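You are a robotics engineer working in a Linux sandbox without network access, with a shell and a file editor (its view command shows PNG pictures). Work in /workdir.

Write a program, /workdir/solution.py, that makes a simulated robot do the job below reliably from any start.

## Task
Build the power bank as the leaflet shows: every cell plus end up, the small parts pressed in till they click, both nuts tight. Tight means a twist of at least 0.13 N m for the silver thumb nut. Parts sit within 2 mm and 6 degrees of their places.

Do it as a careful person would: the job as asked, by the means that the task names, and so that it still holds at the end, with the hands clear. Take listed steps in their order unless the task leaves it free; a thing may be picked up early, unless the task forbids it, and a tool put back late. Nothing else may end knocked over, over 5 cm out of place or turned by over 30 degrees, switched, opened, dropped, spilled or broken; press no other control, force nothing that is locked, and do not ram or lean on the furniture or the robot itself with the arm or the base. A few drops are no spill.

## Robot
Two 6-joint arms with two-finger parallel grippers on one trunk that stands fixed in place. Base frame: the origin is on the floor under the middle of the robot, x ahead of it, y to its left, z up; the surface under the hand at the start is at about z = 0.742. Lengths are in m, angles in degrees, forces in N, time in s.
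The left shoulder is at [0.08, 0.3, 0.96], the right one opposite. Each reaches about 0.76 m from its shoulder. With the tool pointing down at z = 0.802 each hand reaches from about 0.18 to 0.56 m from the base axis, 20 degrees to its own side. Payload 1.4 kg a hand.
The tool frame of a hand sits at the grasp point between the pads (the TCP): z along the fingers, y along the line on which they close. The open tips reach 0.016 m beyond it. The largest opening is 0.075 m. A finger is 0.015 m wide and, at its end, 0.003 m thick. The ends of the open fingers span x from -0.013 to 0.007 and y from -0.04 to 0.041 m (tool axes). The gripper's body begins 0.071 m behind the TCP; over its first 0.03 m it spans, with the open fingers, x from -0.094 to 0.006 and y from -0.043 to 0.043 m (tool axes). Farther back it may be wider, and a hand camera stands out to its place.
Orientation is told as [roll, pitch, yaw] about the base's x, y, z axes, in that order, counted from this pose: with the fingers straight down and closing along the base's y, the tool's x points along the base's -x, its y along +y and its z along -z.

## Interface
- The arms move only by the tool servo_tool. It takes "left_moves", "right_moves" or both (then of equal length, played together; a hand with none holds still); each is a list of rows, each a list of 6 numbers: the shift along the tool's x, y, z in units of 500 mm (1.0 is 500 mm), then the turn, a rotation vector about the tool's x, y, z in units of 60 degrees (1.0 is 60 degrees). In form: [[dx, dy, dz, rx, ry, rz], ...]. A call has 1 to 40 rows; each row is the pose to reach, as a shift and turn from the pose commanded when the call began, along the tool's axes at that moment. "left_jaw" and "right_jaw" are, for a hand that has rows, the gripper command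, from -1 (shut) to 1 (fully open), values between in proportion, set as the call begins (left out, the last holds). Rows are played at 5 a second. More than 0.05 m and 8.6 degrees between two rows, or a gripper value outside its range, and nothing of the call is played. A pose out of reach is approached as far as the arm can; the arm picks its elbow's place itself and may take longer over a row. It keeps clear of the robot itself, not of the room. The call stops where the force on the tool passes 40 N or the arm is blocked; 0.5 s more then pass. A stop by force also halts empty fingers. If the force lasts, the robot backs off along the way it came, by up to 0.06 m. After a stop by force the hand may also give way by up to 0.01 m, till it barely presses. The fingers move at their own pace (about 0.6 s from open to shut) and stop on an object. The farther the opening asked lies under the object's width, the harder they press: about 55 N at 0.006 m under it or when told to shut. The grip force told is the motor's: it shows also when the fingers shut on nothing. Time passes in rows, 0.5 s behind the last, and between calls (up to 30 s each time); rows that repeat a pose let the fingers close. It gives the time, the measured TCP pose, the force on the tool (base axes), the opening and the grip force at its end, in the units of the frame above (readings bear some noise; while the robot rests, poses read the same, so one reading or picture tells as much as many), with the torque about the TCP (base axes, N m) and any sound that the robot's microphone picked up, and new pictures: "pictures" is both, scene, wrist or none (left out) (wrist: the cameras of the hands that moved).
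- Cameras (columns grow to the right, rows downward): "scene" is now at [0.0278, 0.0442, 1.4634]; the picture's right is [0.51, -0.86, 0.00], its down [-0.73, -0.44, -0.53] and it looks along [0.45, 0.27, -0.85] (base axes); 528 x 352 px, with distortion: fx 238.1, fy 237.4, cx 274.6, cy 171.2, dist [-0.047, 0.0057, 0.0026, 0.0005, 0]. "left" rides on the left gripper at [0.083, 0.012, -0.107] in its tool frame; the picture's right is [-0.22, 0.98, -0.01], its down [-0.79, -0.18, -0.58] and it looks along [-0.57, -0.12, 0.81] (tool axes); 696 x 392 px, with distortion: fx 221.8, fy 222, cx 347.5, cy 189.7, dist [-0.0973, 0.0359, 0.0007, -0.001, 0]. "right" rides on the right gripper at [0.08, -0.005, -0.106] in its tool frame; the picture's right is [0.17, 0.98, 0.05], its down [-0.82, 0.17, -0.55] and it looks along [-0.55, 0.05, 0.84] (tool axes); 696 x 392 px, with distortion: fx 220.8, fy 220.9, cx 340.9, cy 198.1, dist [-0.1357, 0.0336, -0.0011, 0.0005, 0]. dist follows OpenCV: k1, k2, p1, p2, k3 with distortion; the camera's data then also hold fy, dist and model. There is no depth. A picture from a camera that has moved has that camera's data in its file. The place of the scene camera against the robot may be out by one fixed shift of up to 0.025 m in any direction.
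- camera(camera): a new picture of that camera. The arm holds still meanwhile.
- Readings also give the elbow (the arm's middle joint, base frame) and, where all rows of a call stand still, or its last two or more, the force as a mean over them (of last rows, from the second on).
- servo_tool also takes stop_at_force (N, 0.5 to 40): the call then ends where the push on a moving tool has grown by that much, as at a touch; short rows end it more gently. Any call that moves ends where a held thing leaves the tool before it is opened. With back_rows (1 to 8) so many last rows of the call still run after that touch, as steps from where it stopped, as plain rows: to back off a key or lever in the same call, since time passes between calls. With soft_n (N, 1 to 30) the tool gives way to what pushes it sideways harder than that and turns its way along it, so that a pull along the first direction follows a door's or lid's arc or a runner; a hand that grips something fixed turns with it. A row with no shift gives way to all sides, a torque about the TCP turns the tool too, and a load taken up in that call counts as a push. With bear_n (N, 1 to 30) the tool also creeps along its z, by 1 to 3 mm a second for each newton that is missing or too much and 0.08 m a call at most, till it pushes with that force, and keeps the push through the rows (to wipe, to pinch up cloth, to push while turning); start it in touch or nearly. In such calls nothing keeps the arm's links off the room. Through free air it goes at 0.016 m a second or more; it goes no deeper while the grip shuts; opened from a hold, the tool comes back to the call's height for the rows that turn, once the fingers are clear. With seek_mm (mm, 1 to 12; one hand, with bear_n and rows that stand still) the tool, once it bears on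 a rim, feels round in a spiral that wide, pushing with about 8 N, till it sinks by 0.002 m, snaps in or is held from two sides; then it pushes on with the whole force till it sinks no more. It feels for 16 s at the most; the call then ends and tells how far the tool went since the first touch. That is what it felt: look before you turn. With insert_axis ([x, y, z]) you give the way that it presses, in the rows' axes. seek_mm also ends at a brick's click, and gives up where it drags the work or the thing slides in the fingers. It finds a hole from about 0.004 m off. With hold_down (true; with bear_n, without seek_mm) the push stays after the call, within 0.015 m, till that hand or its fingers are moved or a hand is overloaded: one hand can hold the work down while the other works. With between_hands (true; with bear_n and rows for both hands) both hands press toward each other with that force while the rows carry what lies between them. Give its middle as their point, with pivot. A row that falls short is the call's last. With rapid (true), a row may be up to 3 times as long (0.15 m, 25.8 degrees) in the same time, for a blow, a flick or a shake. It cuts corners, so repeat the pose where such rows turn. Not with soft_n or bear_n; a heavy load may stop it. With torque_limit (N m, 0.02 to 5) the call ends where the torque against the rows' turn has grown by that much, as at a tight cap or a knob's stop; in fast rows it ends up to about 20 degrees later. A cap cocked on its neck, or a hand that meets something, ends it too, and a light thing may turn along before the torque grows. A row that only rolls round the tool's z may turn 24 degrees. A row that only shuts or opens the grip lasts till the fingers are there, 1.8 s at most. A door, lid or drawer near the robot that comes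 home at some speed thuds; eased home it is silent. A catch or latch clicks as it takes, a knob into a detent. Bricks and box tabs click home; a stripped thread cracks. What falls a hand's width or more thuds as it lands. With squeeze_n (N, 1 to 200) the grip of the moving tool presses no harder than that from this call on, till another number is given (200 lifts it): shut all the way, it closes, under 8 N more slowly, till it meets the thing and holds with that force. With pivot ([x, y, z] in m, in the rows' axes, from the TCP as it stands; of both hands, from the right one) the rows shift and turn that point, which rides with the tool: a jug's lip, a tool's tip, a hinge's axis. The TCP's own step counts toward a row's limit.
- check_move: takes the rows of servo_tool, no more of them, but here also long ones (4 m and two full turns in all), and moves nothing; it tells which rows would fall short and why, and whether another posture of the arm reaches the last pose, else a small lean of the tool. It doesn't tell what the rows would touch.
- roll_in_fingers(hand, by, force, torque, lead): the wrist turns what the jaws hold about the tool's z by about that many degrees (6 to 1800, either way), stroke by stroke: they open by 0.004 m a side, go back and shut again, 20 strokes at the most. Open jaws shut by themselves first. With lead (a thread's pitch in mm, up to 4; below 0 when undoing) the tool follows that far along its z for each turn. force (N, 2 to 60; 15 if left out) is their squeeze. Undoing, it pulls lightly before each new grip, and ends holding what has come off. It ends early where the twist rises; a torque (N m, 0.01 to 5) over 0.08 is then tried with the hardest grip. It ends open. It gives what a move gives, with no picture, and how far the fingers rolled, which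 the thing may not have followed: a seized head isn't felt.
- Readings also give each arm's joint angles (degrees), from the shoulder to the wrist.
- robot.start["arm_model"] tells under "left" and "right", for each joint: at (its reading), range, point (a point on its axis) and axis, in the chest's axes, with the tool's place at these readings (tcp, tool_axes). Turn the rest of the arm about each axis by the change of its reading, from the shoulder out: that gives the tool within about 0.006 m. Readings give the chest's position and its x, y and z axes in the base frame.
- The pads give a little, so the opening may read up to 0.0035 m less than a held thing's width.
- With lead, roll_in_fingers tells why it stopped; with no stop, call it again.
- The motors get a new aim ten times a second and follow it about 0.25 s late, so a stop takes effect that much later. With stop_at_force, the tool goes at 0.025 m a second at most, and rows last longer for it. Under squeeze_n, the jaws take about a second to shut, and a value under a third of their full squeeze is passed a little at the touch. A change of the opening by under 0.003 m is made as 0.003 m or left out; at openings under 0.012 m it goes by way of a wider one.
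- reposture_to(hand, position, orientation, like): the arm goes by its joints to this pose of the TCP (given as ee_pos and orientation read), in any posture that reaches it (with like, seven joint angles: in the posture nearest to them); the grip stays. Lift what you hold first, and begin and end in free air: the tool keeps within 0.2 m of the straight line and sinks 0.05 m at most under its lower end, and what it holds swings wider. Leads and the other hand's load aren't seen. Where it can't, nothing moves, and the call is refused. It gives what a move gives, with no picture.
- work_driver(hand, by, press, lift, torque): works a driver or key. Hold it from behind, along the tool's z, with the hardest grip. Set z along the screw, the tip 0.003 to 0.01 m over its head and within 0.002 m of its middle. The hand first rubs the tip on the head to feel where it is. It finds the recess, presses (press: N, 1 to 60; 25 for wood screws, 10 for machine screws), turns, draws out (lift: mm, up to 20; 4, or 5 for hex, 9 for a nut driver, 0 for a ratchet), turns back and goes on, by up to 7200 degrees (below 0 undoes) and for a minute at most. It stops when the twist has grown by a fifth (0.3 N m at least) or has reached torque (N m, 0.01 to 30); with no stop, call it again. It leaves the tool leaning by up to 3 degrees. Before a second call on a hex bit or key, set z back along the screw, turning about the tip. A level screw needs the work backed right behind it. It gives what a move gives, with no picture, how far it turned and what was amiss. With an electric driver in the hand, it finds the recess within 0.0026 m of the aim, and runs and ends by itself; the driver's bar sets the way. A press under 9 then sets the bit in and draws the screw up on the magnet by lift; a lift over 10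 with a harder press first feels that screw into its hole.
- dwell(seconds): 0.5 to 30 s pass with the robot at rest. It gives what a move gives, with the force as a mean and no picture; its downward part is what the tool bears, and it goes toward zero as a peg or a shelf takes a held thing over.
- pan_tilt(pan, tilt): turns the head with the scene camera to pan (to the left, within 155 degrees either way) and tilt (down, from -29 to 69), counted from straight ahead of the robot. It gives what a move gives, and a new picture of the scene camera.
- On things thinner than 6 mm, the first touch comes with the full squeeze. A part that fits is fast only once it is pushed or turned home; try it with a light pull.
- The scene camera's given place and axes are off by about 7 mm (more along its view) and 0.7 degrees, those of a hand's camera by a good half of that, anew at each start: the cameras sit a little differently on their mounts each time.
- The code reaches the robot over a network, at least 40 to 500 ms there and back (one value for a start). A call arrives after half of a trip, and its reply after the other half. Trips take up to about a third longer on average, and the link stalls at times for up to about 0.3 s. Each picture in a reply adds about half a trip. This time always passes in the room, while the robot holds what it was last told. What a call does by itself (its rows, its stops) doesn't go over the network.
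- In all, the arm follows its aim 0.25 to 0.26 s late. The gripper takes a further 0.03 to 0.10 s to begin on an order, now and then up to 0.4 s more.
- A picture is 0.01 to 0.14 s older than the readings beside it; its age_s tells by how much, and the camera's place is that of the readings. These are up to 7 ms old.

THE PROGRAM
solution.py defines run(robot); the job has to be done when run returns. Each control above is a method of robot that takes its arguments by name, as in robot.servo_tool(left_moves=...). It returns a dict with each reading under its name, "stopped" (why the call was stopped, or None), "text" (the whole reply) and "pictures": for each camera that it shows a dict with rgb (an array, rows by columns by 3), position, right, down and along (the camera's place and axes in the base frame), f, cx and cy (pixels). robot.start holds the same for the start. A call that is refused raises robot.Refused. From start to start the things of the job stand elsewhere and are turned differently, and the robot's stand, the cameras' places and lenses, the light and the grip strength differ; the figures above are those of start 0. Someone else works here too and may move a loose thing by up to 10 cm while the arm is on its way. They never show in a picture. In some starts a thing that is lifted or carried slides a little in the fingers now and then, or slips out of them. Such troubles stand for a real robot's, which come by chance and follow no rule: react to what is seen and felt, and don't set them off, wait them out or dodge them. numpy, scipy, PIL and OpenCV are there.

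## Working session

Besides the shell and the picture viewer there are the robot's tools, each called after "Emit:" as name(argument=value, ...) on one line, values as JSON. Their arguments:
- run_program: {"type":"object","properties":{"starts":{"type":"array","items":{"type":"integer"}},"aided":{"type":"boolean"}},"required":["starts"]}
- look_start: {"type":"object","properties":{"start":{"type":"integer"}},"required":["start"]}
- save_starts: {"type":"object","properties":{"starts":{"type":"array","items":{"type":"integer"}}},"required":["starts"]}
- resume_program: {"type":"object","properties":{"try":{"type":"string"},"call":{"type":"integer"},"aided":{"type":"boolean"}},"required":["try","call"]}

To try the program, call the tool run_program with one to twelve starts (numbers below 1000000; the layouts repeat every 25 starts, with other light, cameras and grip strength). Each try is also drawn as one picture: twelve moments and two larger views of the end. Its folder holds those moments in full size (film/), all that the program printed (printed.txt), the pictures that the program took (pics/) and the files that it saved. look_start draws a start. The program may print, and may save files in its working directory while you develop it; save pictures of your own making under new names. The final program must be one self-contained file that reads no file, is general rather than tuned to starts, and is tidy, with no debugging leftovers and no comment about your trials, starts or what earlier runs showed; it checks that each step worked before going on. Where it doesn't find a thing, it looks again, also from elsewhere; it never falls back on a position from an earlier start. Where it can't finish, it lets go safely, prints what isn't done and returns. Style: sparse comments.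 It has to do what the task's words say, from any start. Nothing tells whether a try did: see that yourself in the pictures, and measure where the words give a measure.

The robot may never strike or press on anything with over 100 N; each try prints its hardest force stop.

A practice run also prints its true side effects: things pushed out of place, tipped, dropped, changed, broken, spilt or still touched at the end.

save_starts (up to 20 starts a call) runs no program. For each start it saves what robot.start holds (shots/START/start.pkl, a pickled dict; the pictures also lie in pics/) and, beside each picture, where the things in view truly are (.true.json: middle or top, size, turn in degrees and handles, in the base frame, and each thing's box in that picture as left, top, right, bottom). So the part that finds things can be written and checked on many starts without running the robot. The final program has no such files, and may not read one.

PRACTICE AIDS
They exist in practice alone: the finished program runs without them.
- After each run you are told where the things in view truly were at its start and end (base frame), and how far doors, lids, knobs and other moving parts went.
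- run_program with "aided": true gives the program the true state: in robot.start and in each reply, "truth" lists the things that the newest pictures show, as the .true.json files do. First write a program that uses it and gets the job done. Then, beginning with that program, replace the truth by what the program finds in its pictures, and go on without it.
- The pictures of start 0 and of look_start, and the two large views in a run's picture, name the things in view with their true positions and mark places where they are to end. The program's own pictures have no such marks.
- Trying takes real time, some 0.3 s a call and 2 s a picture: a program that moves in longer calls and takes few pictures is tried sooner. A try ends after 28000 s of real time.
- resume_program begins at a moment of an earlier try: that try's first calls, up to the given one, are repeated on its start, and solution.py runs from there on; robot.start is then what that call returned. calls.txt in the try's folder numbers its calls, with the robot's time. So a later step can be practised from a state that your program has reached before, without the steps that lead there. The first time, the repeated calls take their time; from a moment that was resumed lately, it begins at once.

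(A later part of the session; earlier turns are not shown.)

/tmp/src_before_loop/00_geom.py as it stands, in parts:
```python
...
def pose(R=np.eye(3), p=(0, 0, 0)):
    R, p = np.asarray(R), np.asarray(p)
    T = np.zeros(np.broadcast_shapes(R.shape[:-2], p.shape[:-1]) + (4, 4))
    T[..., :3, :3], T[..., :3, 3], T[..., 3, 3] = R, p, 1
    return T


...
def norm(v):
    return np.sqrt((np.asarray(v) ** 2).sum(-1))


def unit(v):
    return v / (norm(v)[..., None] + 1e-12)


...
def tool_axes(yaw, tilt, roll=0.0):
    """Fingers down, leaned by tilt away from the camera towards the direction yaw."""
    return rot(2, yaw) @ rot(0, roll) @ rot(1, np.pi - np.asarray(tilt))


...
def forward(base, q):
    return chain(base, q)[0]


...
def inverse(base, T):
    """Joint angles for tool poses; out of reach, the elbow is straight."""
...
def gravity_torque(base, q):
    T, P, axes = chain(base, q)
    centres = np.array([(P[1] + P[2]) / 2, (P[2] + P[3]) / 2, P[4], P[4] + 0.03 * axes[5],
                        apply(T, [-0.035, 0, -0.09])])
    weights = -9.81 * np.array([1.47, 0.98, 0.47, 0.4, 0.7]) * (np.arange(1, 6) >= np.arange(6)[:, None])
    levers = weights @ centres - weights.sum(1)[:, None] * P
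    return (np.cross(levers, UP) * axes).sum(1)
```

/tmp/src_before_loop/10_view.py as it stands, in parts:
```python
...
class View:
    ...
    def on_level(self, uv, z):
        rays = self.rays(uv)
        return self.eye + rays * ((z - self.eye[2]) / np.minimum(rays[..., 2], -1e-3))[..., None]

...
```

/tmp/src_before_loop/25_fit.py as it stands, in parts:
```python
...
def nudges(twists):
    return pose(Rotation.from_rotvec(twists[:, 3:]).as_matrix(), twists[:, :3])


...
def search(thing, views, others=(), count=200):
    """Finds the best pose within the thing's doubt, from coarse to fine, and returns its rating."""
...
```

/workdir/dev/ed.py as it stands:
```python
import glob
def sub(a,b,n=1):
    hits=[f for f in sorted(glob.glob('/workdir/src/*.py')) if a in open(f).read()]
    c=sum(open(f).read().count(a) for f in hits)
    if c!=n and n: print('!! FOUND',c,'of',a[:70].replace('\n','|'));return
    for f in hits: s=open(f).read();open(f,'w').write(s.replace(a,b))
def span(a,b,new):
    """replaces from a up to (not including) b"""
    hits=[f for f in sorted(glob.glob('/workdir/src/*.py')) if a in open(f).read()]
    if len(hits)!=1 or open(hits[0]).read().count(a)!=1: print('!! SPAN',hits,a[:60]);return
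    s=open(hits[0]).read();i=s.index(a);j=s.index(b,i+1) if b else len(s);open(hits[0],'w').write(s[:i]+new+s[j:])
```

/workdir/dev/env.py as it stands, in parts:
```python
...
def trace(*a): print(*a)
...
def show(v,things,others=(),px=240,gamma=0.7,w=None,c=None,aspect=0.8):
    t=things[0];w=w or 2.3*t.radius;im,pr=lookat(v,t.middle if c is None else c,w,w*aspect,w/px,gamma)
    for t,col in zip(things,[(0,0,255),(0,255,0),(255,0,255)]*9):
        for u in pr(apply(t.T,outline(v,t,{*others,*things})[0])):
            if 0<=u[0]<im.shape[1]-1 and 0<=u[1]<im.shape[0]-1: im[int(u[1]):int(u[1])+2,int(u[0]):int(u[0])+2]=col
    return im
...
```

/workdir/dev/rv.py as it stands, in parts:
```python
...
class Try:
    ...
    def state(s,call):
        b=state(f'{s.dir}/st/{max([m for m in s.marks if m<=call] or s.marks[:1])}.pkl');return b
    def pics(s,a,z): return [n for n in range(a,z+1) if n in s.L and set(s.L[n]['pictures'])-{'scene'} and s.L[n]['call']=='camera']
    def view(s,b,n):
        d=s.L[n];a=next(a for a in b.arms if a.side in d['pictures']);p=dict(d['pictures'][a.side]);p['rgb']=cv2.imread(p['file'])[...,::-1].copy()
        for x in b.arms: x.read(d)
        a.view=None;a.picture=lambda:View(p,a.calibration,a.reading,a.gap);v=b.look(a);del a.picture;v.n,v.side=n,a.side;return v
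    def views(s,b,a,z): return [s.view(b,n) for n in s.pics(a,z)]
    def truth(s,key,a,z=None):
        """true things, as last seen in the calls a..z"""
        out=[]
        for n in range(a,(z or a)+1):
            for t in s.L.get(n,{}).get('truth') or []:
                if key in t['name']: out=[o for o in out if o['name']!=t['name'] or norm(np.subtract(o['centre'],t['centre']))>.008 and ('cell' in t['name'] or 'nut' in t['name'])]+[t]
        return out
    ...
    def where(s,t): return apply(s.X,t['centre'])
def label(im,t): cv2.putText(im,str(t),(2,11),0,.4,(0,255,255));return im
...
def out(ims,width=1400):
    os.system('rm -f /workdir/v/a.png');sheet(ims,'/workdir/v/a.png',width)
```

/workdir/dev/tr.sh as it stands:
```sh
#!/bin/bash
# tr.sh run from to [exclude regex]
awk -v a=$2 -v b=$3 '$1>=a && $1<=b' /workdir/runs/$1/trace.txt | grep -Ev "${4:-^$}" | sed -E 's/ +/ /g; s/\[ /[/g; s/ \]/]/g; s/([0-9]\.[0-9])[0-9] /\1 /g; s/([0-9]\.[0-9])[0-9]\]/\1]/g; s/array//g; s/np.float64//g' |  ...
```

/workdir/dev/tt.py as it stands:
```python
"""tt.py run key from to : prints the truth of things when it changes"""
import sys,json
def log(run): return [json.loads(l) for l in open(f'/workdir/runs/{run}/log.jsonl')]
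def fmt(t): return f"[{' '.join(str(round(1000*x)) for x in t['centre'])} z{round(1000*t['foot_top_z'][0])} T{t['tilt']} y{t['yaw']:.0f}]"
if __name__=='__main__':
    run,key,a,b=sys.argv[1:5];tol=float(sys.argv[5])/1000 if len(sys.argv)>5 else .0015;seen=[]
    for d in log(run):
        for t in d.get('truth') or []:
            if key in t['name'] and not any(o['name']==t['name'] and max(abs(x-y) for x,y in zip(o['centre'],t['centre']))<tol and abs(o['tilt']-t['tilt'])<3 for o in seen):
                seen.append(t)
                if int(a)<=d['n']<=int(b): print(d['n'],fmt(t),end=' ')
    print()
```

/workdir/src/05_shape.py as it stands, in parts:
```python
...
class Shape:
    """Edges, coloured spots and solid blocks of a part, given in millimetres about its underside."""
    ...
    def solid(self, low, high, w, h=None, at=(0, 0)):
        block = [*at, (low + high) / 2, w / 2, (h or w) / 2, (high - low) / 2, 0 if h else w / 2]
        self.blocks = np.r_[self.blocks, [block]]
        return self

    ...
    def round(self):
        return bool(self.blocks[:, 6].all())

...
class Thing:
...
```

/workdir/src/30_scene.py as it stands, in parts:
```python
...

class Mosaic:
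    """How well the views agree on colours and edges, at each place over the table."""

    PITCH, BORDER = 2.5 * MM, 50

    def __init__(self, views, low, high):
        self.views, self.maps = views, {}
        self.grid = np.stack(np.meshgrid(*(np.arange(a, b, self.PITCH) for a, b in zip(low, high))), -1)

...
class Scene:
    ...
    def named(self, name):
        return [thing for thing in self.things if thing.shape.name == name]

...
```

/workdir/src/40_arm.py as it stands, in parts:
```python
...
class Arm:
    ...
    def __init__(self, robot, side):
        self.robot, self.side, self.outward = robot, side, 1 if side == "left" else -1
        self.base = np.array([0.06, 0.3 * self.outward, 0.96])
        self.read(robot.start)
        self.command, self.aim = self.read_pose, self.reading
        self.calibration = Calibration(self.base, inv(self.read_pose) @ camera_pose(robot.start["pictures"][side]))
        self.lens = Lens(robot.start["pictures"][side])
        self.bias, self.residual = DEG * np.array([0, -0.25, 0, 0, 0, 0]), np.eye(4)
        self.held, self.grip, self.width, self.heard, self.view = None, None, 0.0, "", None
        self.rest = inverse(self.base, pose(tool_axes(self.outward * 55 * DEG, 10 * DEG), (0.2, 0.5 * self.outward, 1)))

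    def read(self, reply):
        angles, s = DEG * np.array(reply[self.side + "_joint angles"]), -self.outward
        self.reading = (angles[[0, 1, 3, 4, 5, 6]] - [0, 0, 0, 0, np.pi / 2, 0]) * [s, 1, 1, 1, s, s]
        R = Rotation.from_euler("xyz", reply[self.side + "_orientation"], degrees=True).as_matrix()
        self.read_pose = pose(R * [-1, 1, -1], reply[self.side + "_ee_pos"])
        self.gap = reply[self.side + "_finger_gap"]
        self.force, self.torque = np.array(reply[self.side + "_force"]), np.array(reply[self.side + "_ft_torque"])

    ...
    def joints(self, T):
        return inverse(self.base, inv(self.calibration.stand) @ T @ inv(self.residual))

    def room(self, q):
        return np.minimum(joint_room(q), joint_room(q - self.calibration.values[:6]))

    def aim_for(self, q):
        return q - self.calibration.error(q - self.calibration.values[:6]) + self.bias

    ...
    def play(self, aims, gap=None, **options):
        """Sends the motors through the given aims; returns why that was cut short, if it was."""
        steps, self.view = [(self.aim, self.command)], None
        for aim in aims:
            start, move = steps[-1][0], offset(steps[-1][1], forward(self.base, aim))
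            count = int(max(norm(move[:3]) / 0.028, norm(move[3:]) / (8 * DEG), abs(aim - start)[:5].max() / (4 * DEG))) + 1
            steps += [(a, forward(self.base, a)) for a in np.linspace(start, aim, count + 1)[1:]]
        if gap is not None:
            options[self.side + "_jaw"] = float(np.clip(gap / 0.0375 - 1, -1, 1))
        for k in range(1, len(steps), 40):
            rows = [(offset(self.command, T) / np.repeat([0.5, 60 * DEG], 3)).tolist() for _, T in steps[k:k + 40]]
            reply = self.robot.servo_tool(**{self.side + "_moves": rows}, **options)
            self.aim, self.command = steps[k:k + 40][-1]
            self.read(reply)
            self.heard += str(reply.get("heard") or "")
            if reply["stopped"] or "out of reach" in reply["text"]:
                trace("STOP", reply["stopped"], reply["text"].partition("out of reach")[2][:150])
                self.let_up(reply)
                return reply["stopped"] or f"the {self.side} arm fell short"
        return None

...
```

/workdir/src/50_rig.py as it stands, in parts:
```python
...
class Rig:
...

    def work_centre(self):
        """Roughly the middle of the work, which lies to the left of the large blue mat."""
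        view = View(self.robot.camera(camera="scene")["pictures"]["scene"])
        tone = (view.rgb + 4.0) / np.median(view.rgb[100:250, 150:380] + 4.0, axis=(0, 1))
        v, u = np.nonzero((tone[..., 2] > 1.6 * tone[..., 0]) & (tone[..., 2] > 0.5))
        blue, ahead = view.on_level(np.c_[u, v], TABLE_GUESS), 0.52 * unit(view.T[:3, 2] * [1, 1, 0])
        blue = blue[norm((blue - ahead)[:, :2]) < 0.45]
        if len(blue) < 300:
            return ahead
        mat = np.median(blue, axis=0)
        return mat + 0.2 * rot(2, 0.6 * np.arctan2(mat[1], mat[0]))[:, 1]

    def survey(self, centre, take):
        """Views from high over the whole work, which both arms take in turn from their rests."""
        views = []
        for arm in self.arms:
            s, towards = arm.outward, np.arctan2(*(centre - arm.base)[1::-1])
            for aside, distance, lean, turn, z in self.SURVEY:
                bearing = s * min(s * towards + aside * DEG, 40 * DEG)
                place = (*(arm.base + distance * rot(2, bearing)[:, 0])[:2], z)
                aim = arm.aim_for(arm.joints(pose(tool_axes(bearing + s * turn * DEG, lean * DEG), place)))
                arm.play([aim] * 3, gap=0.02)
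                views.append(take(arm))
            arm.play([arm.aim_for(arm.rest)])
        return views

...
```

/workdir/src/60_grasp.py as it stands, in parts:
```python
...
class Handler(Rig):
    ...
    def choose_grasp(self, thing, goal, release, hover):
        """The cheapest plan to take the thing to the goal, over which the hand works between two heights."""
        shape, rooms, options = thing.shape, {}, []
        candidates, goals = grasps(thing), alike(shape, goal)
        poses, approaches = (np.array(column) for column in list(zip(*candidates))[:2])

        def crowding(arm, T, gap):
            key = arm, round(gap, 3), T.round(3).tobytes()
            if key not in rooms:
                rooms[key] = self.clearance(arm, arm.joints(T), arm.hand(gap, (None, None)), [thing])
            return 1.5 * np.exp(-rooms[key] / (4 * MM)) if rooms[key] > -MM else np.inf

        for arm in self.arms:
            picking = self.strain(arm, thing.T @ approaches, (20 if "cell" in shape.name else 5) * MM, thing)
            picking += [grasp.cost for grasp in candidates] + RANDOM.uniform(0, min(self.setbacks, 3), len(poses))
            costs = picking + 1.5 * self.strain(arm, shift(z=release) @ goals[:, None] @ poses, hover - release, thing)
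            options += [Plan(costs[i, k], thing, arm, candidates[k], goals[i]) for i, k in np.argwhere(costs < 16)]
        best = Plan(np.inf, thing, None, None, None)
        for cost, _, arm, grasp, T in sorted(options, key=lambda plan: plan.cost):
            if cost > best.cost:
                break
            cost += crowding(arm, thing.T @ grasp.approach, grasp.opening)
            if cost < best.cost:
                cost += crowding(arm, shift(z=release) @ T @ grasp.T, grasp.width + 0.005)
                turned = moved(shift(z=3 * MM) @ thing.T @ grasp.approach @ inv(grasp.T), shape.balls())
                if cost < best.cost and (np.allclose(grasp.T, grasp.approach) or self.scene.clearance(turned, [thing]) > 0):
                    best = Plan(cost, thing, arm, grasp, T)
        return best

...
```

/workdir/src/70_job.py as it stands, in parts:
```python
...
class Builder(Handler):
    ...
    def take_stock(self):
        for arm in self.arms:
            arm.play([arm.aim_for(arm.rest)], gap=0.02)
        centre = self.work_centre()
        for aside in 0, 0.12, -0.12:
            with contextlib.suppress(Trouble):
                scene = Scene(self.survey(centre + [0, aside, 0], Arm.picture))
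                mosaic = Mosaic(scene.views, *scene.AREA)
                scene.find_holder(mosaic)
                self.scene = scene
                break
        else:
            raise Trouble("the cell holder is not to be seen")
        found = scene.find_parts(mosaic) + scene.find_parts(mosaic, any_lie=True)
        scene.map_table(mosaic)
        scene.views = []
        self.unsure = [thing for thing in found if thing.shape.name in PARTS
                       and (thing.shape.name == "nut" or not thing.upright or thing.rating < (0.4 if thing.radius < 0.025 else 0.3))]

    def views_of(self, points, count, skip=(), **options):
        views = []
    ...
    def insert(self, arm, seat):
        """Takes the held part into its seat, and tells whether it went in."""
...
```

View /workdir/v/a.png

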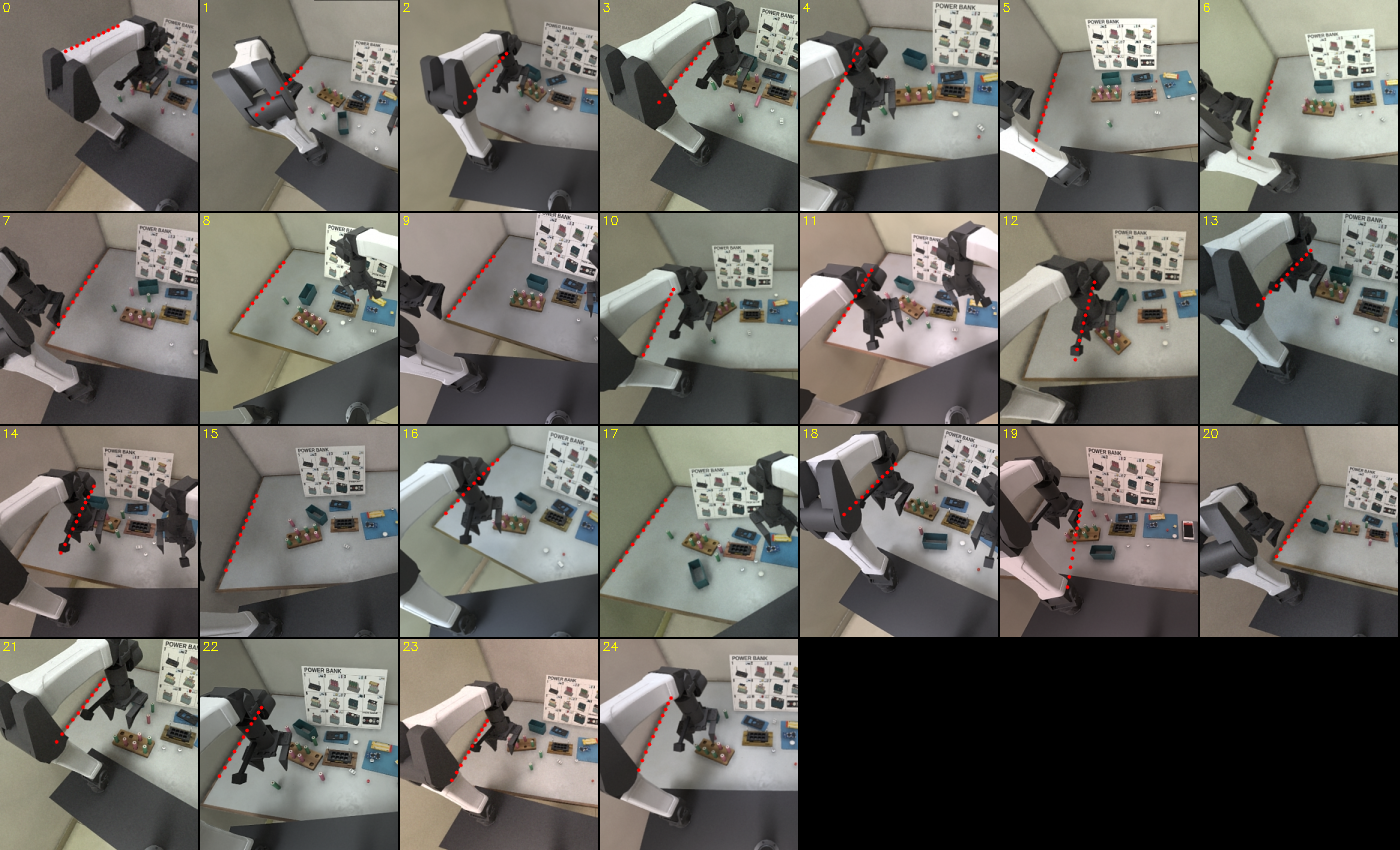

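```bash
cd /workdir; python - <<'E'
import sys;sys.path.insert(0,'dev')
from ed import *
sub('''        self.rest = inverse(self.base, pose(tool_axes(self.outward * 55 * DEG, 10 * DEG), (0.2, 0.5 * self.outward, 1)))
''','''        self.rest = self.reading
''')
sub('''    def room(self, q):
        return np.minimum(joint''','''    def beside(self, centre, aside=55, distance=0.245, lean=10, turn=0, z=1.0):
        """The joints for a pose whose bearing lies outward of the centre's; left to itself, the pose of rest."""
        s = self.outward
        bearing = s * min(s * np.arctan2(*(centre - self.base)[1::-1]) + aside * DEG, (55 if distance < 0.25 else 40) * DEG)
        place = (*(self.base + distance * rot(2, bearing)[:, 0])[:2], z)
        return self.joints(pose(tool_axes(bearing + s * turn * DEG, lean * DEG), place))

    def room(self, q):
        return np.minimum(joint''')
span('''            s, towards = arm.outward''','''                views.append(take(arm))''','''            for place in self.SURVEY:
                arm.play([arm.aim_for(arm.beside(centre, *place))] * 3, gap=0.02)
''')
sub('''    def work_centre(self):''','''    def work_centre(self, ahead):''')
sub('''        blue, ahead = view.on_level(np.c_[u, v], TABLE_GUESS), 0.52 * unit(view.T[:3, 2] * [1, 1, 0])
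''','''        blue = view.on_level(np.c_[u, v], TABLE_GUESS)
''')
sub('''        for arm in self.arms:
            arm.play([arm.aim_for(arm.rest)], gap=0.02)
        centre = self.work_centre()
''','''        ahead = 0.52 * unit(np.multiply(self.robot.start["pictures"]["scene"]["along"], [1, 1, 0]))
        for arm in self.arms:
            arm.rest = arm.beside(ahead)
            arm.play([arm.aim_for(arm.rest)], gap=0.02)
        centre = self.work_centre(ahead)
''')
sub('''        scene.views = []
''','''        scene.views = []
        scene.boards.append(fence(self.arms[0].base, scene.holder.middle))
        for arm in self.arms:
            arm.rest = arm.beside(scene.holder.middle, 52)
''')
sub('''class Mosaic:''','''def fence(shoulder, work):
    """A bound to the left of the shoulder and the work, short of the room's wall."""
    way = (work - shoulder)[:2]
    T = pose(rot(2, np.arctan2(way[1], way[0]) + np.arcsin(min(0.26 / norm(way), 1))), shoulder)
    return Thing(Shape("wall").solid(-300, 500, 1000, 200, (300, 320)), T)


class Mosaic:''')
E
dev/tr.sh 043_start7 738 775 "miss"|head -24;  dev/tr.sh 043_start1 2798 2830 "miss"|head -14; cat > /tmp/a.py <<'E'
import sys,re;sys.path.insert(0,'/workdir/dev')
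from rv import *
ims=[]
for run,n,name in(('043.7',745,'charge board'),('043.1',2804,'dome'),('043.4',746,'lamp chip')):
    r=Try(run);b=r.state(n-1);t=b.scene.named(name)[0];V=r.views(b,b.calls,n);T=r.truth(name.split()[-1],0,n)[-1];print(tt.fmt(T),(r.where(T)-t.middle)/MM,[v.n for v in V],[round(v.support) for v in V])
    for v in (V[0],*V[-2:])[-len(V):]: ims.append(label(show(v,[t],b.scene.things,340,w=max(.09,3*t.radius),aspect=.7),v.n))
out(ims)
E
python /tmp/a.py
```

```text
745 seen [-0.8 -1.4 0.3] 0.1 0.5 45
745 TROUBLE the charge board is no longer where it was
745 ADV 9 charge board t 1861 cpu 106
755 found [(charge board, 39), (charge board, 8)]
755 lies charge board [(1, 39, 157), (1, 17, -25), (1, 39, 157), (-1, 8, -34), (-1, 8, -33)]
755 lies charge board [(1, 13, -54), (1, 11, -75), (1, 14, -49), (-1, 5, -41), (-1, 5, -40)]
755 found [(charge board, 39), (charge board, 10)]
755 ADV 9 charge board t 1897 cpu 111
761 lies charge board [(1, 36, 96), (1, 17, -15), (1, 36, 96), (-1, 10, -21), (-1, 10, -21)]
761 review charge board [540.4 -138.4 745.5] 1 0.36
761 ADV 9 charge board t 1921 cpu 113
761 plan charge board [540.4 -138.4 745.5] right 2.2 30
763 seen [-0.9 0.0 0.0] 0.2 0.6 54
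773 seen [-0.3 -1.1 0.5] 0.1 0.6 36
773 TROUBLE the charge board is no longer where it was
773 ADV 9 charge board t 1950 cpu 113
2804 seen [1.1 0.0 -0.2] 0.1 0.5 42
2804 TROUBLE the dome is no longer where it was
2804 ADV 17 dome t 6985 cpu 412
2814 lies dome [(1, 81, 134), (1, 81, 133), (-1, 46, 35)]
2814 found [(dome, 81)]
2814 ADV 17 dome t 7033 cpu 414
2819 lies dome [(1, 71, 84), (1, 14, -9), (-1, 10, -13)]
2819 review dome [682.7 70.2 743.5] 1 0.71
2819 ADV 17 dome t 7050 cpu 415
2819 plan dome [682.7 70.2 743.5] left 2.9 45
2822 seen [-0.9 0.2 0.6] 0.5 0.8 71
2826 seen [-0.4 -0.1 0.1] 0.1 0.6 46
2826 TROUBLE the dome is no longer where it was
2826 ADV 17 dome t 7079 cpu 416
[557 -131 748 z746 T0 y-117] [ 2.09  0.67 -0.21] [730, 733, 735, 737, 739, 741, 743, 745] [187, 66, 45, 41, 45, 50, 41, 45]Traceback (most recent call last):
  File "/tmp/a.py", line 5, in <module>
    r=Try(run);b=r.state(n-1);t=b.scene.named(name)[0];V=r.views(b,b.calls,n);T=r.truth(name.split()[-1],0,n)[-1];print(tt.fmt(T),(r.where(T)-t.middle)/MM,[v.n for v in V],[round(v.support) for v in V])
                                                                                ~~~~~~~~~~~~~~~~~~~~~~~~~~~~~^^^^
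IndexError: list index out of range
```

View /workdir/v/a.png

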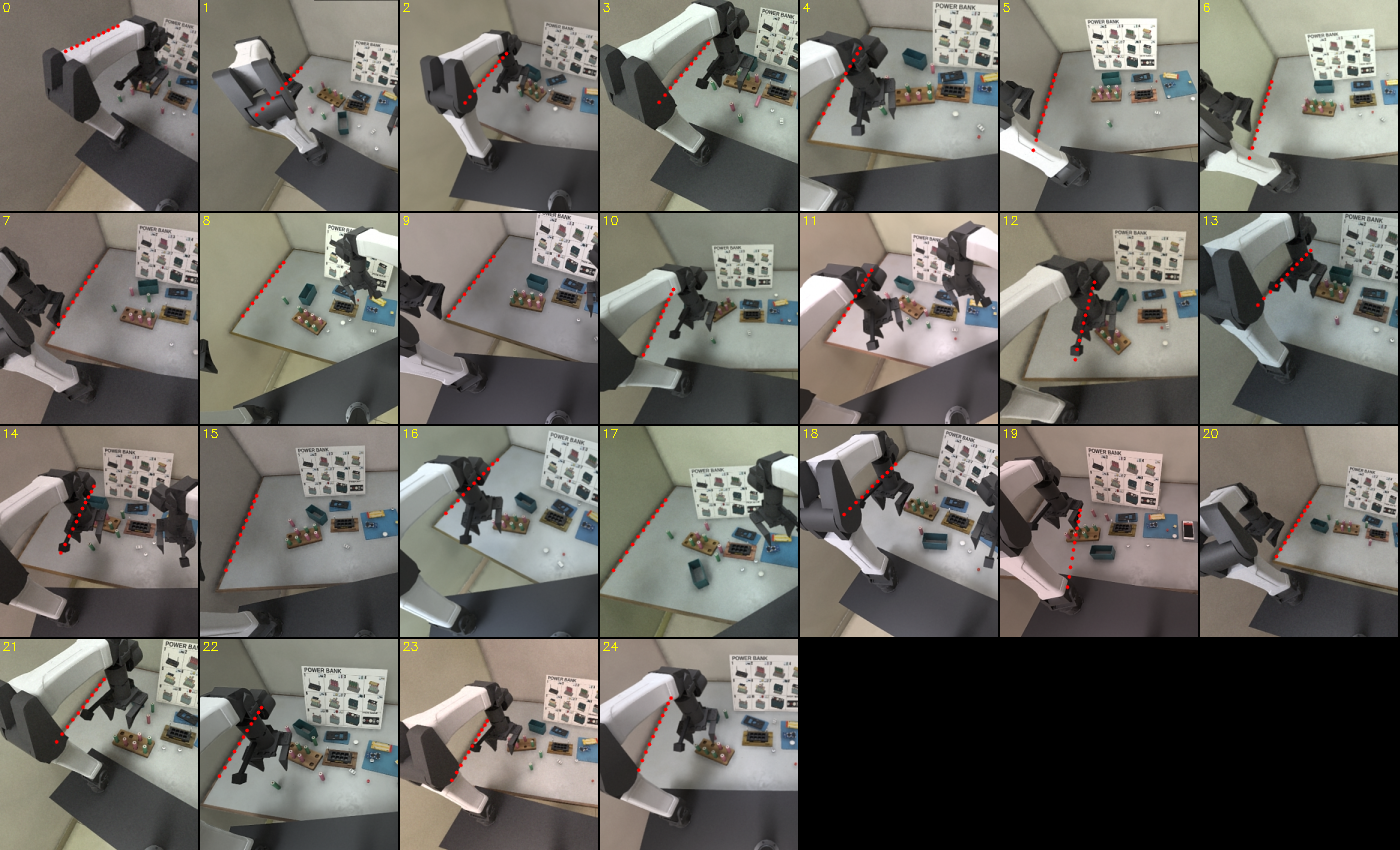

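```bash
cd /workdir; echo "os.system('rm -f /workdir/v/a.png')" >> dev/rv.py; sed -i 's/;T=r.truth(name.split()\[-1\],0,n)\[-1\];print(tt.fmt(T),(r.where(T)-t.middle)\/MM,/;print([(tt.fmt(T),(r.where(T)-t.middle)\/MM) for T in r.truth(name.split()[-1],0,n)],/' /tmp/a.py; python /tmp/a.py
```

```text
[('[557 -131 748 z746 T0 y-117]', array([ 2.09,  0.67, -0.21]))] [730, 733, 735, 737, 739, 741, 743, 745] [187, 66, 45, 41, 45, 50, 41, 45]
[] [2787, 2792, 2794, 2796, 2798, 2800, 2802, 2804] [4, 67, 44, 42, 47, 42, 50, 42]
[('[467 -391 762 z759 T0 y81]', array([-0.71,  0.73, -0.32]))] [734, 737, 739, 741, 743, 746] [183, 16, 7, 9, 10, 8]
```

View /workdir/v/a.png

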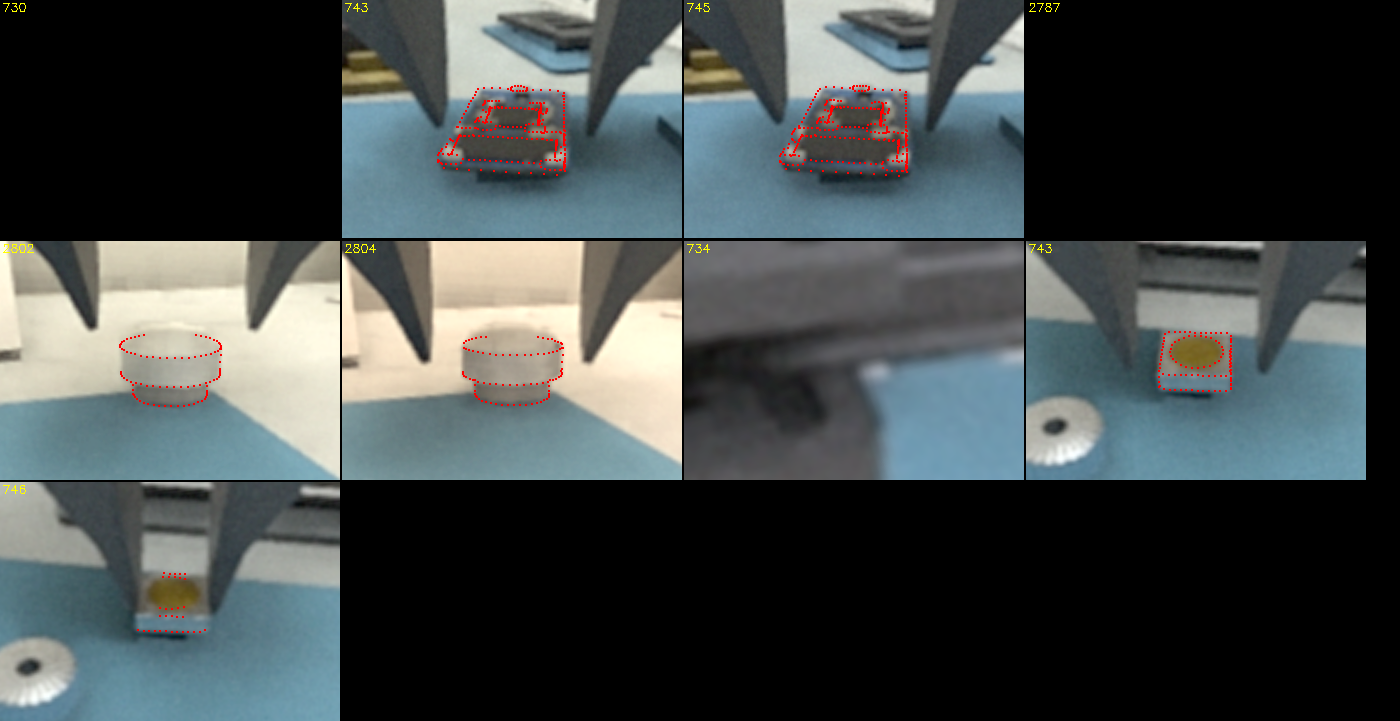

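```bash
cd /workdir; cat > dev/stat.py <<'E'
import sys,glob,re,collections,numpy as np
D=collections.defaultdict(lambda:collections.defaultdict(list))
for d in sorted(glob.glob(f'/workdir/runs/{sys.argv[1]}*')):
    k=0;prev=''
    for l in open(d+'/trace.txt'):
        w=l.split()
        if len(w)<2: continue
        if w[1] in('plan','shunt'): name='cell' if w[3]=='cell' else w[2];k=0
        if w[1]=='seen': D['seen%d'%k][name].append(float(l.split(']')[1].split()[0]));k=1
        if w[1]=='gauge': D['gauge0' if prev=='gap' else 'gauge'][name].append(int(re.search(r'\] \[(\d+)',l)[1])/100)
        if w[1]=='inspect': D['inspect'][name].append(float(w[-2]))
        prev=w[1]
for k in sys.argv[2:] or D:
    print(k+':','; '.join(f"{n} {' '.join(str(round(100*x)) for x in sorted(v)[:5])} ~{round(100*np.median(v))}" for n,v in D[k].items()))
E
mv dev/stat.py dev/rat.py; python dev/rat.py 043; dev/tr.sh 043_start1 1388 1440 "trim"; python dev/tt.py 043_start1 contact 1388 1600 3
```

```text
seen0: cell 29 33 36 37 51 ~66; contact 17 31 58 66 68 ~66; charge 21 23 25 26 26 ~28; lamp 60 64 64 ~64; port 37 42 52 54 ~47; sleeve 7 24 40 45 ~32; top 58 66 66 ~66; nut 4 30 41 45 46 ~46; button 44 57 59 64 65 ~62; dome 35 37 38 43 50 ~50
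seen1: cell 26 30 30 31 32 ~38; contact 40 59 59 65 65 ~59; charge 14 16 16 16 17 ~18; lamp 53 54 60 ~54; port 16 27 28 29 ~28; sleeve 28 60 63 ~60; top 63 64 69 ~64; nut 34 34 40 44 48 ~46; button 43 51 54 58 62 ~56; dome 10 10 11 13 14 ~14
gauge0: cell 22 27 28 29 29 ~38; contact 10 22 40 60 62 ~40; charge 27 35 39 ~35; lamp 11 55 64 ~55; port 17 24 29 ~24; sleeve 19 28 59 ~28; top 61 61 68 ~61; nut 35 35 38 39 42 ~40; button 11 27 36 38 42 ~37; dome 7 39 44 48 ~42
gauge: cell 14 17 21 22 22 ~39; contact 8 8 12 13 17 ~17; charge 29 31 40 43 ~36; lamp 6 35 50 ~35; port 17 22 28 ~22; sleeve 17 17 29 32 38 ~42; top 55 55 60 64 65 ~60; nut 17 17 21 23 26 ~34; button 17 21 21 21 22 ~33; dome 11 37 38 51 57 ~44
inspect: cell 28 34 46 51 55 ~65; contact 49 54 57 62 ~55; charge 28 30 38 48 ~34; lamp 52 56 58 ~56; port 35 54 55 58 ~55; sleeve 35 41 ~38; top 57 57 ~57; nut 48 50 52 57 ~51; button 17 38 39 43 53 ~43; dome 50 51 56 ~51
1388 inspect green cell [-0.0 0.8 0.5 1.5 -0.5 -0.1] 0.2 0.57
1388 ADV 7 green cell t 3154 cpu 316
1388 ADV 8 contact plate t 3154 cpu 316
1388 plan contact plate [644.3 174.7 744.9] left 8.4 35
1394 seen [0.0 0.0 -0.] 0.6 0.9 54
1396 miss [4.8 -0.4 10.5] 17.7 32
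1398 miss [-1.2 0.4 -0.9] 1.6 24
1400 miss [-3.6 2.1 -4.6] 7.8 20
1402 miss [0.5 -0.4 3.3] 5.5 25
1404 miss [-1.2 -0.7 -5.3] 8.9 20
1406 miss [-0.3 0.9 0.6] 1.0 23
1406 seen [3.7 -1.9 -0.2] 0.6 0.1 23
1408 gap 44.6 45.0
1409 gauge [0.1 1.1 -0.6 -0.1 0.1 0.6] [10, 8] 0.1 None
1409 ADV 8 contact plate t 3220 cpu 317
1416 gauge [-1.3 0.4 3.7 0.3 2.9 0.4] [17, 14] 0.2 (([0.42, -0.2 , 0.1]), 0.79)
1418 miss [0.2 -0.5 1.6] 0.7 56
1420 depth [-2.6 1.3 2.7 0.3 1.3 -0.2] [-0.3 0.7 2.4]
1423 depth [-2.0 1.7 3.2 0.1 1. -0.3] [0.8 -0.3 1.8]
1424 gauge [-0.3 0.1 -0.1 0.3 -0.0 0.3] [18, 17] 0.2 (([0.1 , -0.01, -0.0]), 0.78)
1426 miss [-0.6 0.9 1.3] 0.6 53
1430 depth [-3.0 1.4 3.1 0.1 0.8 -0.3] [-2.5 0.3 3.5]
1432 depth [-3.2 1.2 2.6 0.0 1.4 -0.5] [-1.9 1. 2.7]
1433 gauge [-0.3 0.1 0.1 -0.1 -0.2 0.0] [19, 17] 0.2 (([-0.26, -0. , 0.0]), 0.78)
1435 miss [-0.7 1.2 0.8] 0.5 48
1397 [654 170 748 z745 T0 y103] 1407 [651 168 750 z747 T0 y111] 1410 [604 277 880 z831 T55 y60] 1411 [504 345 905 z881 T28 y-67] 1412 [455 342 856 z852 T2 y-94] 1417 [457 338 849 z842 T3 y-95] 1419 [457 342 847 z842 T2 y-95] 1512 [457 335 849 z842 T4 y-95] 1514 [460 335 849 z842 T3 y-95] 1526 [422 170 751 z745 T3 y-110] 1529 [423 171 743 z738 T2 y-110] 1531 [422 170 736 z733 T0 y-110] 1574 [459 341 855 z852 T0 y-78] 1580 [457 341 850 z847 T1 y-77] 1586 [458 336 846 z843 T0 y-77] 1588 [457 339 843 z840 T0 y-77] 1590 [458 340 816 z813 T0 y-77] 
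```

```bash
cd /workdir; cat > /tmp/a.py <<'E'
import sys,re;sys.path.insert(0,'/workdir/dev')
from rv import *
ims=[]
r=Try('043.1');b=r.state(1390);t=b.scene.named('contact plate')[0];V=r.views(b,1394,1409)
for v in V: ims.append(label(show(v,[t],b.scene.things,278,w=.13,aspect=.7),v.n))
b=r.state(1410);t=b.scene.named('contact plate')[0]
for n in r.pics(1412,1416)[-2:]: v=r.view(b,n);ims.append(label(show(v,[t],b.scene.things,278,w=.14,aspect=.7),v.n))
out(ims[:10])
a=b.arms[0]
for n in range(1394,1407,2): a.read(r.L[n]);print(a.reading/DEG,a.force)
E
python /tmp/a.py
```

```text
[   0.3   82.2   27.1   59.3   33.9 -111.4] [-3.5  1.   0.3]
[   0.1   85.2   25.2   56.6   33.7 -112.2] [-6.3 -0.7  0.9]
[   0.2   84.4   29.3   54.5   34.2 -112.3] [-6.  -0.2  1.1]
[   0.3   84.1   30.9   53.7   34.5 -112.1] [-4.1  0.7  0.2]
[  -0.    84.3   28.6   54.9   33.9 -112.2] [-5.4 -0.6  2.1]
[  -0.    84.2   30.6   53.    33.9 -112.4] [ 8.5  1.2 -1. ]
[   0.2   85.1   27.5   55.7   34.2 -112.2] [-4.5 -0.5  1.2]
```

View /workdir/v/a.png

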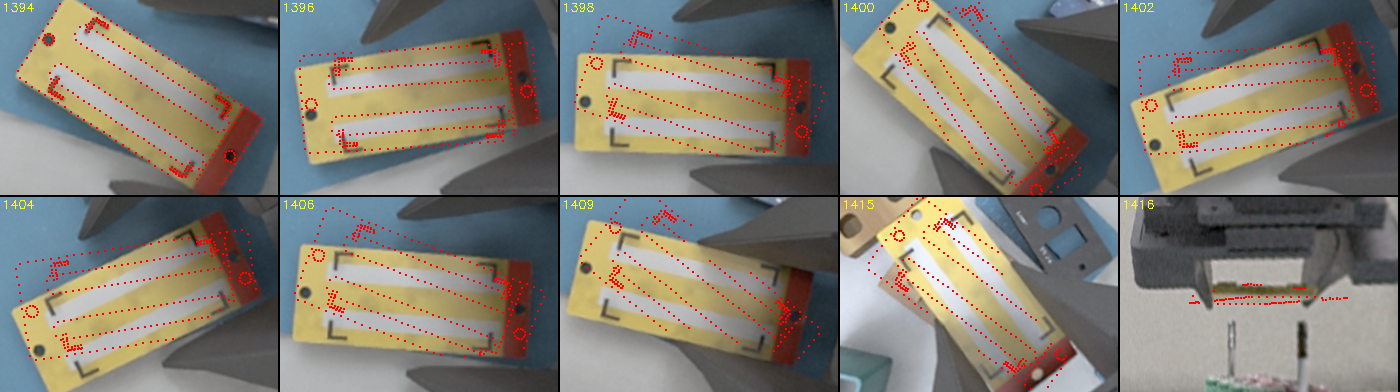

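```bash
cd /workdir; grep -E "ADV 1[4-7]" runs/043_start1/trace.txt | awk '{printf "%s:%s ",$1,$3}'; echo; grep -E "ADV 1[4-7]" runs/043_start2/trace.txt | awk '{printf "%s:%s ",$1,$3}'; echo; W=110 dev/tr.sh 043_start2 1080 1175 "trim|miss|ADV"; python dev/tt.py 043_start2 button 1080 1260 1;python dev/tt.py 043_start2 "top plate" 780 1260 1
```

```text
1858:14 1871:14 1977:14 1981:14 1994:14 2104:14 2123:14 2142:14 2229:15 2243:15 2350:15 2360:15 2381:15 2473:16 2489:16 2613:16 2627:16 2654:16 2671:16 2681:16 2750:16 2761:16 2772:16 2787:16 2787:17 2804:17 2814:17 2819:17 2826:17 2839:17 2844:17 2861:17 2868:17 2871:17 2878:17 2889:17 2898:17 2902:17 2914:17 2923:17 2932:17 2958:17 2972:17 2983:17 2994:17 3039:17 3047:17 3057:17 
740:14 748:14 772:14 822:15 837:15 939:15 943:15 955:15 963:15 974:15 1017:15 1086:16 1095:16 1195:16 1207:16 1241:16 1256:16 1256:17 1265:17 
1083 twist 0.0 [0. 0. 11. 6. 10. 14. 12. 9. 10. 3. -3. 13. 19. 15. 17. 24. 25.]
1086 plan button [571.8 -231.6 735.8] right 2.0 40
1088 seen [2.9 1.1 -0.4] 0.5 0.8 154
1092 seen [-0.1 -0. 0.4] 0.5 0.8 120
1094 gap 12.5 12.8
1095 gauge [0.0 0.6 0.5 0.7 -0.5 -0.0] [42, 36] 0.8 None
1100 gauge [-1.1 -0.1 0.5 -0.1 -1.3 0.4] [39, 34] 0.7 (([0.95, -0.13, -0.2]), 0.93)
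1108 depth [0.7 -0.3 -0.6 -0.5 0.1 -0.0] [-4.5 -2.5 1.6]
1111 depth [1.3 -0.5 -0.5 -0.5 -0.1 0.0] [-0.7 -1. 0.8]
1112 gauge [-2.5 0.5 1.1 0.4 -1.4 0.1] [29, 24] 0.8 (([-0.21, 0.36, 0.2]), 0.86)
1120 depth [0.2 0.3 2.6 -0.1 0.0 -0.0] [-3.6 -1.3 1.2]
1123 depth [-2.6 -1.0 0.6 -0.0 0.6 -0.3] [-3.2 -1.9 1.8]
1124 gauge [0.9 -0.0 -0.1 0.2 -1.1 -0.1] [40, 34] 0.8 (([-0.14, 0.16, 0.1]), 0.89)
1132 depth [0.5 -1.0 2.5 -0.0 -0.3 0.0] [-1.8 -2.2 2.6]
1135 depth [-2.1 -1.0 0.5 0.1 0.4 -0.3] [0.7 -0.3 2.2]
1136 gauge [0.1 0.0 0.2 0.2 -1.2 0.3] [38, 34] 0.8 (([0.03, 0.06, -0.0]), 0.89)
1142 depth [1.7 -0.5 3.8 -0.2 -0.3 -0.0] [-6.4 -4.2 1.3]
1145 depth [-2.4 0.0 0.8 -0.0 0.6 -0.1] [-0.3 -0.2 2.]
1146 gauge [-0.5 0.0 -0.2 -0.1 2. -0.5] [45, 38] 0.7 (([0.1 , 0.04, 0.0]), 0.83)
1152 depth [0.4 0.1 2.2 0.0 -0.1 -0.1] [0.9 0.1 3.3]
1155 depth [-1.6 -0.8 0.9 0.1 0.3 -0.3] [1.1 0.7 1.9]
1156 gauge [1.1 0.0 0.0 0.1 -2.4 -0.5] [48] 0.8 (([-0.08, -0.04, -0.0]), 0.91)
1166 depth [1.6 -0.4 3.3 -0.7 -0.1 0.0] [3. 1.9 1.8]
1168 depth [-1.4 -0.0 0.4 -0.5 0.5 -0.0] [-6.8 -5.2 0.4]
1169 gauge [-0.3 -0.0 -0.1 0.3 1.3 -0.1] [44, 39] 0.8 (([-0.1 , 0.01, -0.0]), 0.9)

1121 [489 44 832 z829 T0 y-105] 
```

```bash
cd /workdir; cat > /tmp/a.py <<'E'
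import sys,re;sys.path.insert(0,'/workdir/dev')
from rv import *
r=Try('043.2');print(collections.Counter(t['name'].split()[-1] for d in r.L.values() for t in d.get('truth') or []),max(len(d.get('truth') or []) for d in r.L.values()))
ims=[];b=r.state(1096);a=next(a for a in b.arms if a.held);t=a.held;top=b.seat.base
print(a.side,np.arccos(-inv(a.grip)[2,2])/DEG)
for n in (1099,1100,1108,1111,1112,1120,1123,1124,1145,1146):
    v=r.view(b,n);ims.append(label(show(v,[t,top],b.scene.things,278,w=.045,aspect=.9,c=b.seat.at(.012)[:3,3]),f'{v.n}{v.side[0]} {v.support:.0f}'))
out(ims)
E
python /tmp/a.py;  W=110 dev/tr.sh 043_start2 1100 1132 "gauge|depth"
```

```text
Counter({'cell': 10400, 'nut': 2602, 'plate': 2601, 'sleeve': 1301, 'board': 1301, 'block': 1301, 'chip': 1300, 'dome': 1, 'button': 1, 'bed': 1, 'body': 1, 'mat': 1, 'screen': 1, 'pad': 1}) 16
right 39.50322656269304
1102 miss [-2.1 0.3 0.0] 0.9 243
1102 trim [-2.1 0.2 -2.1 0.2] 243
1104 trim [0.9 0.7 0.9 0.7] 245
1106 trim [-0.1 -0.2 -0.1 -0.2] 245
1114 miss [-0.5 0.3 0.4] 0.3 241
1114 trim [-0.7 0.2 -0.7 0.2] 241
1116 trim [1.1 0.9 1.1 0.9] 245
1118 trim [-0.4 0.3 -0.4 0.3] 242
1126 miss [-1.3 3.0 0.3] 1.2 235
1128 miss [0.6 -0.9 0.9] 0.4 245
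1128 trim [0.4 -1.0 0.4 -1.0] 245
1130 trim [0.5 0.1 0.5 0.1] 241
```

View /workdir/v/a.png

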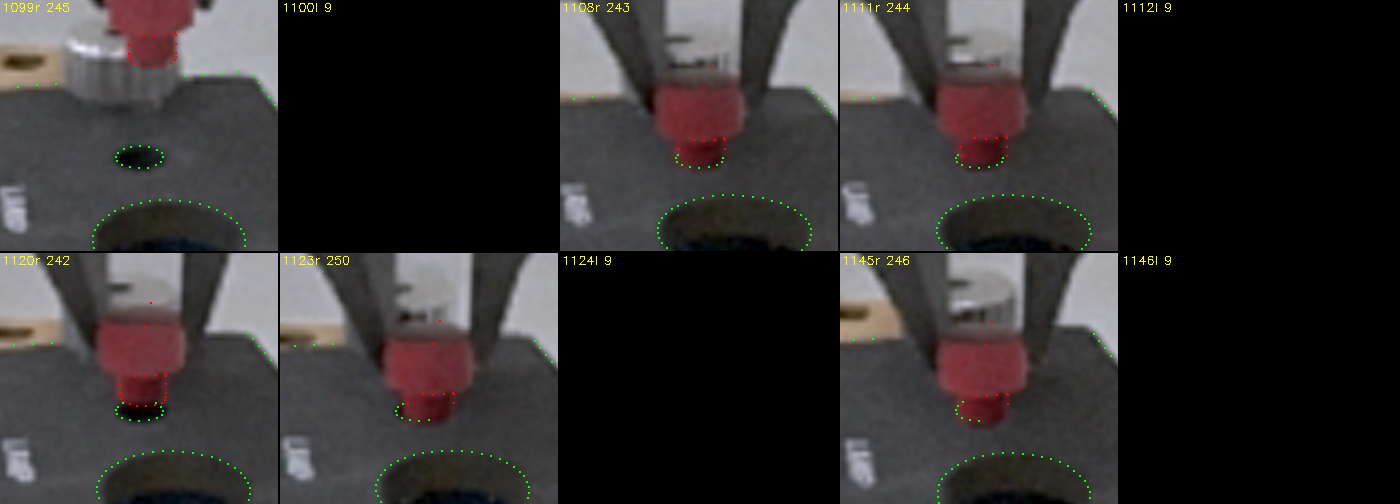

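```bash
cd /workdir; cat > dev/fr.py <<'E'
"""joint aims and readings of a logged try"""
from rv import *
def moves(run):
    r=Try(run);b=r.state(0);out={a.side:[] for a in b.arms};cmd={};last={}
    for a in b.arms: a.read(r.L[0]);cmd[a.side]=a.read_pose;last[a.side]=a.reading
    for n,d in r.L.items():
        for a in b.arms:
            s=a.side;rows=d['kw'].get(s+'_moves')
            if rows:
                A=inverse(a.base,cmd[s]@nudges(np.array([[0]*6]+rows)*np.repeat([.5,60*DEG],3)));cmd[s]=forward(a.base,A[-1]);a.read(d)
                bad=bool(d['stopped']) or 'out of reach' in d['text']
                if bad: cmd[s]=a.read_pose
                out[s].append(dict(n=n,A=A/DEG,q0=last[s]/DEG,q=a.reading/DEG,bad=bad,g=gravity_torque(a.base,a.reading),f=a.force,kw=d['kw'],p=a.read_pose[:3,3]));last[s]=a.reading
    return out
def shivered(m,j): 
    d=np.diff(m['A'][-14:,j]);return len(d)>12 and (d[1:]*d[:-1]<-.01).all()
E
cat > /tmp/a.py <<'E'
import sys;sys.path.insert(0,'/workdir/dev')
from fr import *
for run in('043.1','043.2','043.4','043.7'):
    M=moves(run);pickle.dump(M,open(f'/tmp/{run}.pkl','wb'))
    for s,L in M.items():
        S=np.array([m['A'][-1]-m['q'] for m in L if shivered(m,1) and shivered(m,2)])
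        print(run,s[0],len(S),'shiver med',np.median(S,0),'mad',1.5*np.median(abs(S-np.median(S,0)),0))
        o=[]
        for sg in(1,-1): o.append([np.median([(m['A'][-1]-m['q'])[j] for m in L if len(m['A'])>4 and sg*(m['q']-m['q0'])[j]>.3 and (sg*np.diff(m['A'][-8:,j])>-.02).all() and abs(m['A'][-1]-m['A'][-2])[j]<.5] or [0]) for j in range(6)])
        print('     ramp+',np.array(o[0]),'ramp-',np.array(o[1]))
E
python /tmp/a.py | tr -s ' '
```

```text
043.1 l 216 shiver med [-0.02 -0.16 0.1 -0.23 -0.09 0.07] mad [0.13 0.18 0.34 0.27 0.14 0.2 ]
 ramp+ [0.16 0.78 0.39 0.19 0.3 0.43] ramp- [-0.23 -0.97 -0.27 -0.52 -0.36 -0.37]
043.1 r 0 shiver med nan mad nan
 ramp+ [ 0.63 0.76 0.63 -0.49 0.67 0.82] ramp- [ 0.12 -0.59 -0.02 -1.33 -0.19 0.08]
043.2 l 89 shiver med [-0.06 -0.12 -0.31 0.06 -0. -0.03] mad [0.12 0.2 0.34 0.24 0.23 0.13]
 ramp+ [0.16 0.83 0.25 0.51 0.35 0.27] ramp- [-0.27 -0.88 -0.34 -0.4 -0.41 -0.44]
043.2 r 51 shiver med [-0.05 -0.15 -0.19 -0.01 -0.07 -0.03] mad [0.09 0.17 0.28 0.3 0.14 0.12]
 ramp+ [0.27 0.82 0.29 0.36 0.4 0.32] ramp- [-0.32 -0.81 -0.5 -0.37 -0.48 -0.44]
043.4 l 33 shiver med [-0.02 -0.28 -0.24 -0.35 0.12 0.01] mad [0.07 0.14 0.14 0.19 0.16 0.05]
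 ramp+ [0.34 0.87 0.49 0.3 0.48 0.39] ramp- [-0.3 -1.02 -0.68 -0.39 -0.49 -0.44]
043.4 r 73 shiver med [-0.01 -0.2 -1.36 1.02 -0.28 0.03] mad [0.12 0.52 1.28 1.44 0.51 0.14]
 ramp+ [ 0.17 0.93 -0. 0.65 0.2 0.26] ramp- [-0.26 -0.59 -0.47 0.3 -0.47 -0.4 ]
043.7 l 52 shiver med [-0.04 -0.13 -0.31 0.03 0. 0. ] mad [0.08 0.23 0.31 0.31 0.14 0.12]
 ramp+ [0.19 0.56 0.27 0.16 0.46 0.32] ramp- [-0.24 -0.83 -0.15 -0.42 -0.47 -0.39]
043.7 r 65 shiver med [ 0.32 0.26 -0.89 0.62 0.34 -0.77] mad [0.12 0.23 0.32 0.43 0.16 0.13]
 ramp+ [ 0.63 1.29 -0.25 0.57 0.85 -0.11] ramp- [ 0.15 -0.63 -1.34 0.05 -0.03 -0.84]
numpy/_core/fromnumeric.py:3860: RuntimeWarning: Mean of empty slice.
  return _methods._mean(a, axis=axis, dtype=dtype,
numpy/_core/_methods.py:144: RuntimeWarning: invalid value encountered in scalar divide
  ret = ret.dtype.type(ret / rcount)
```

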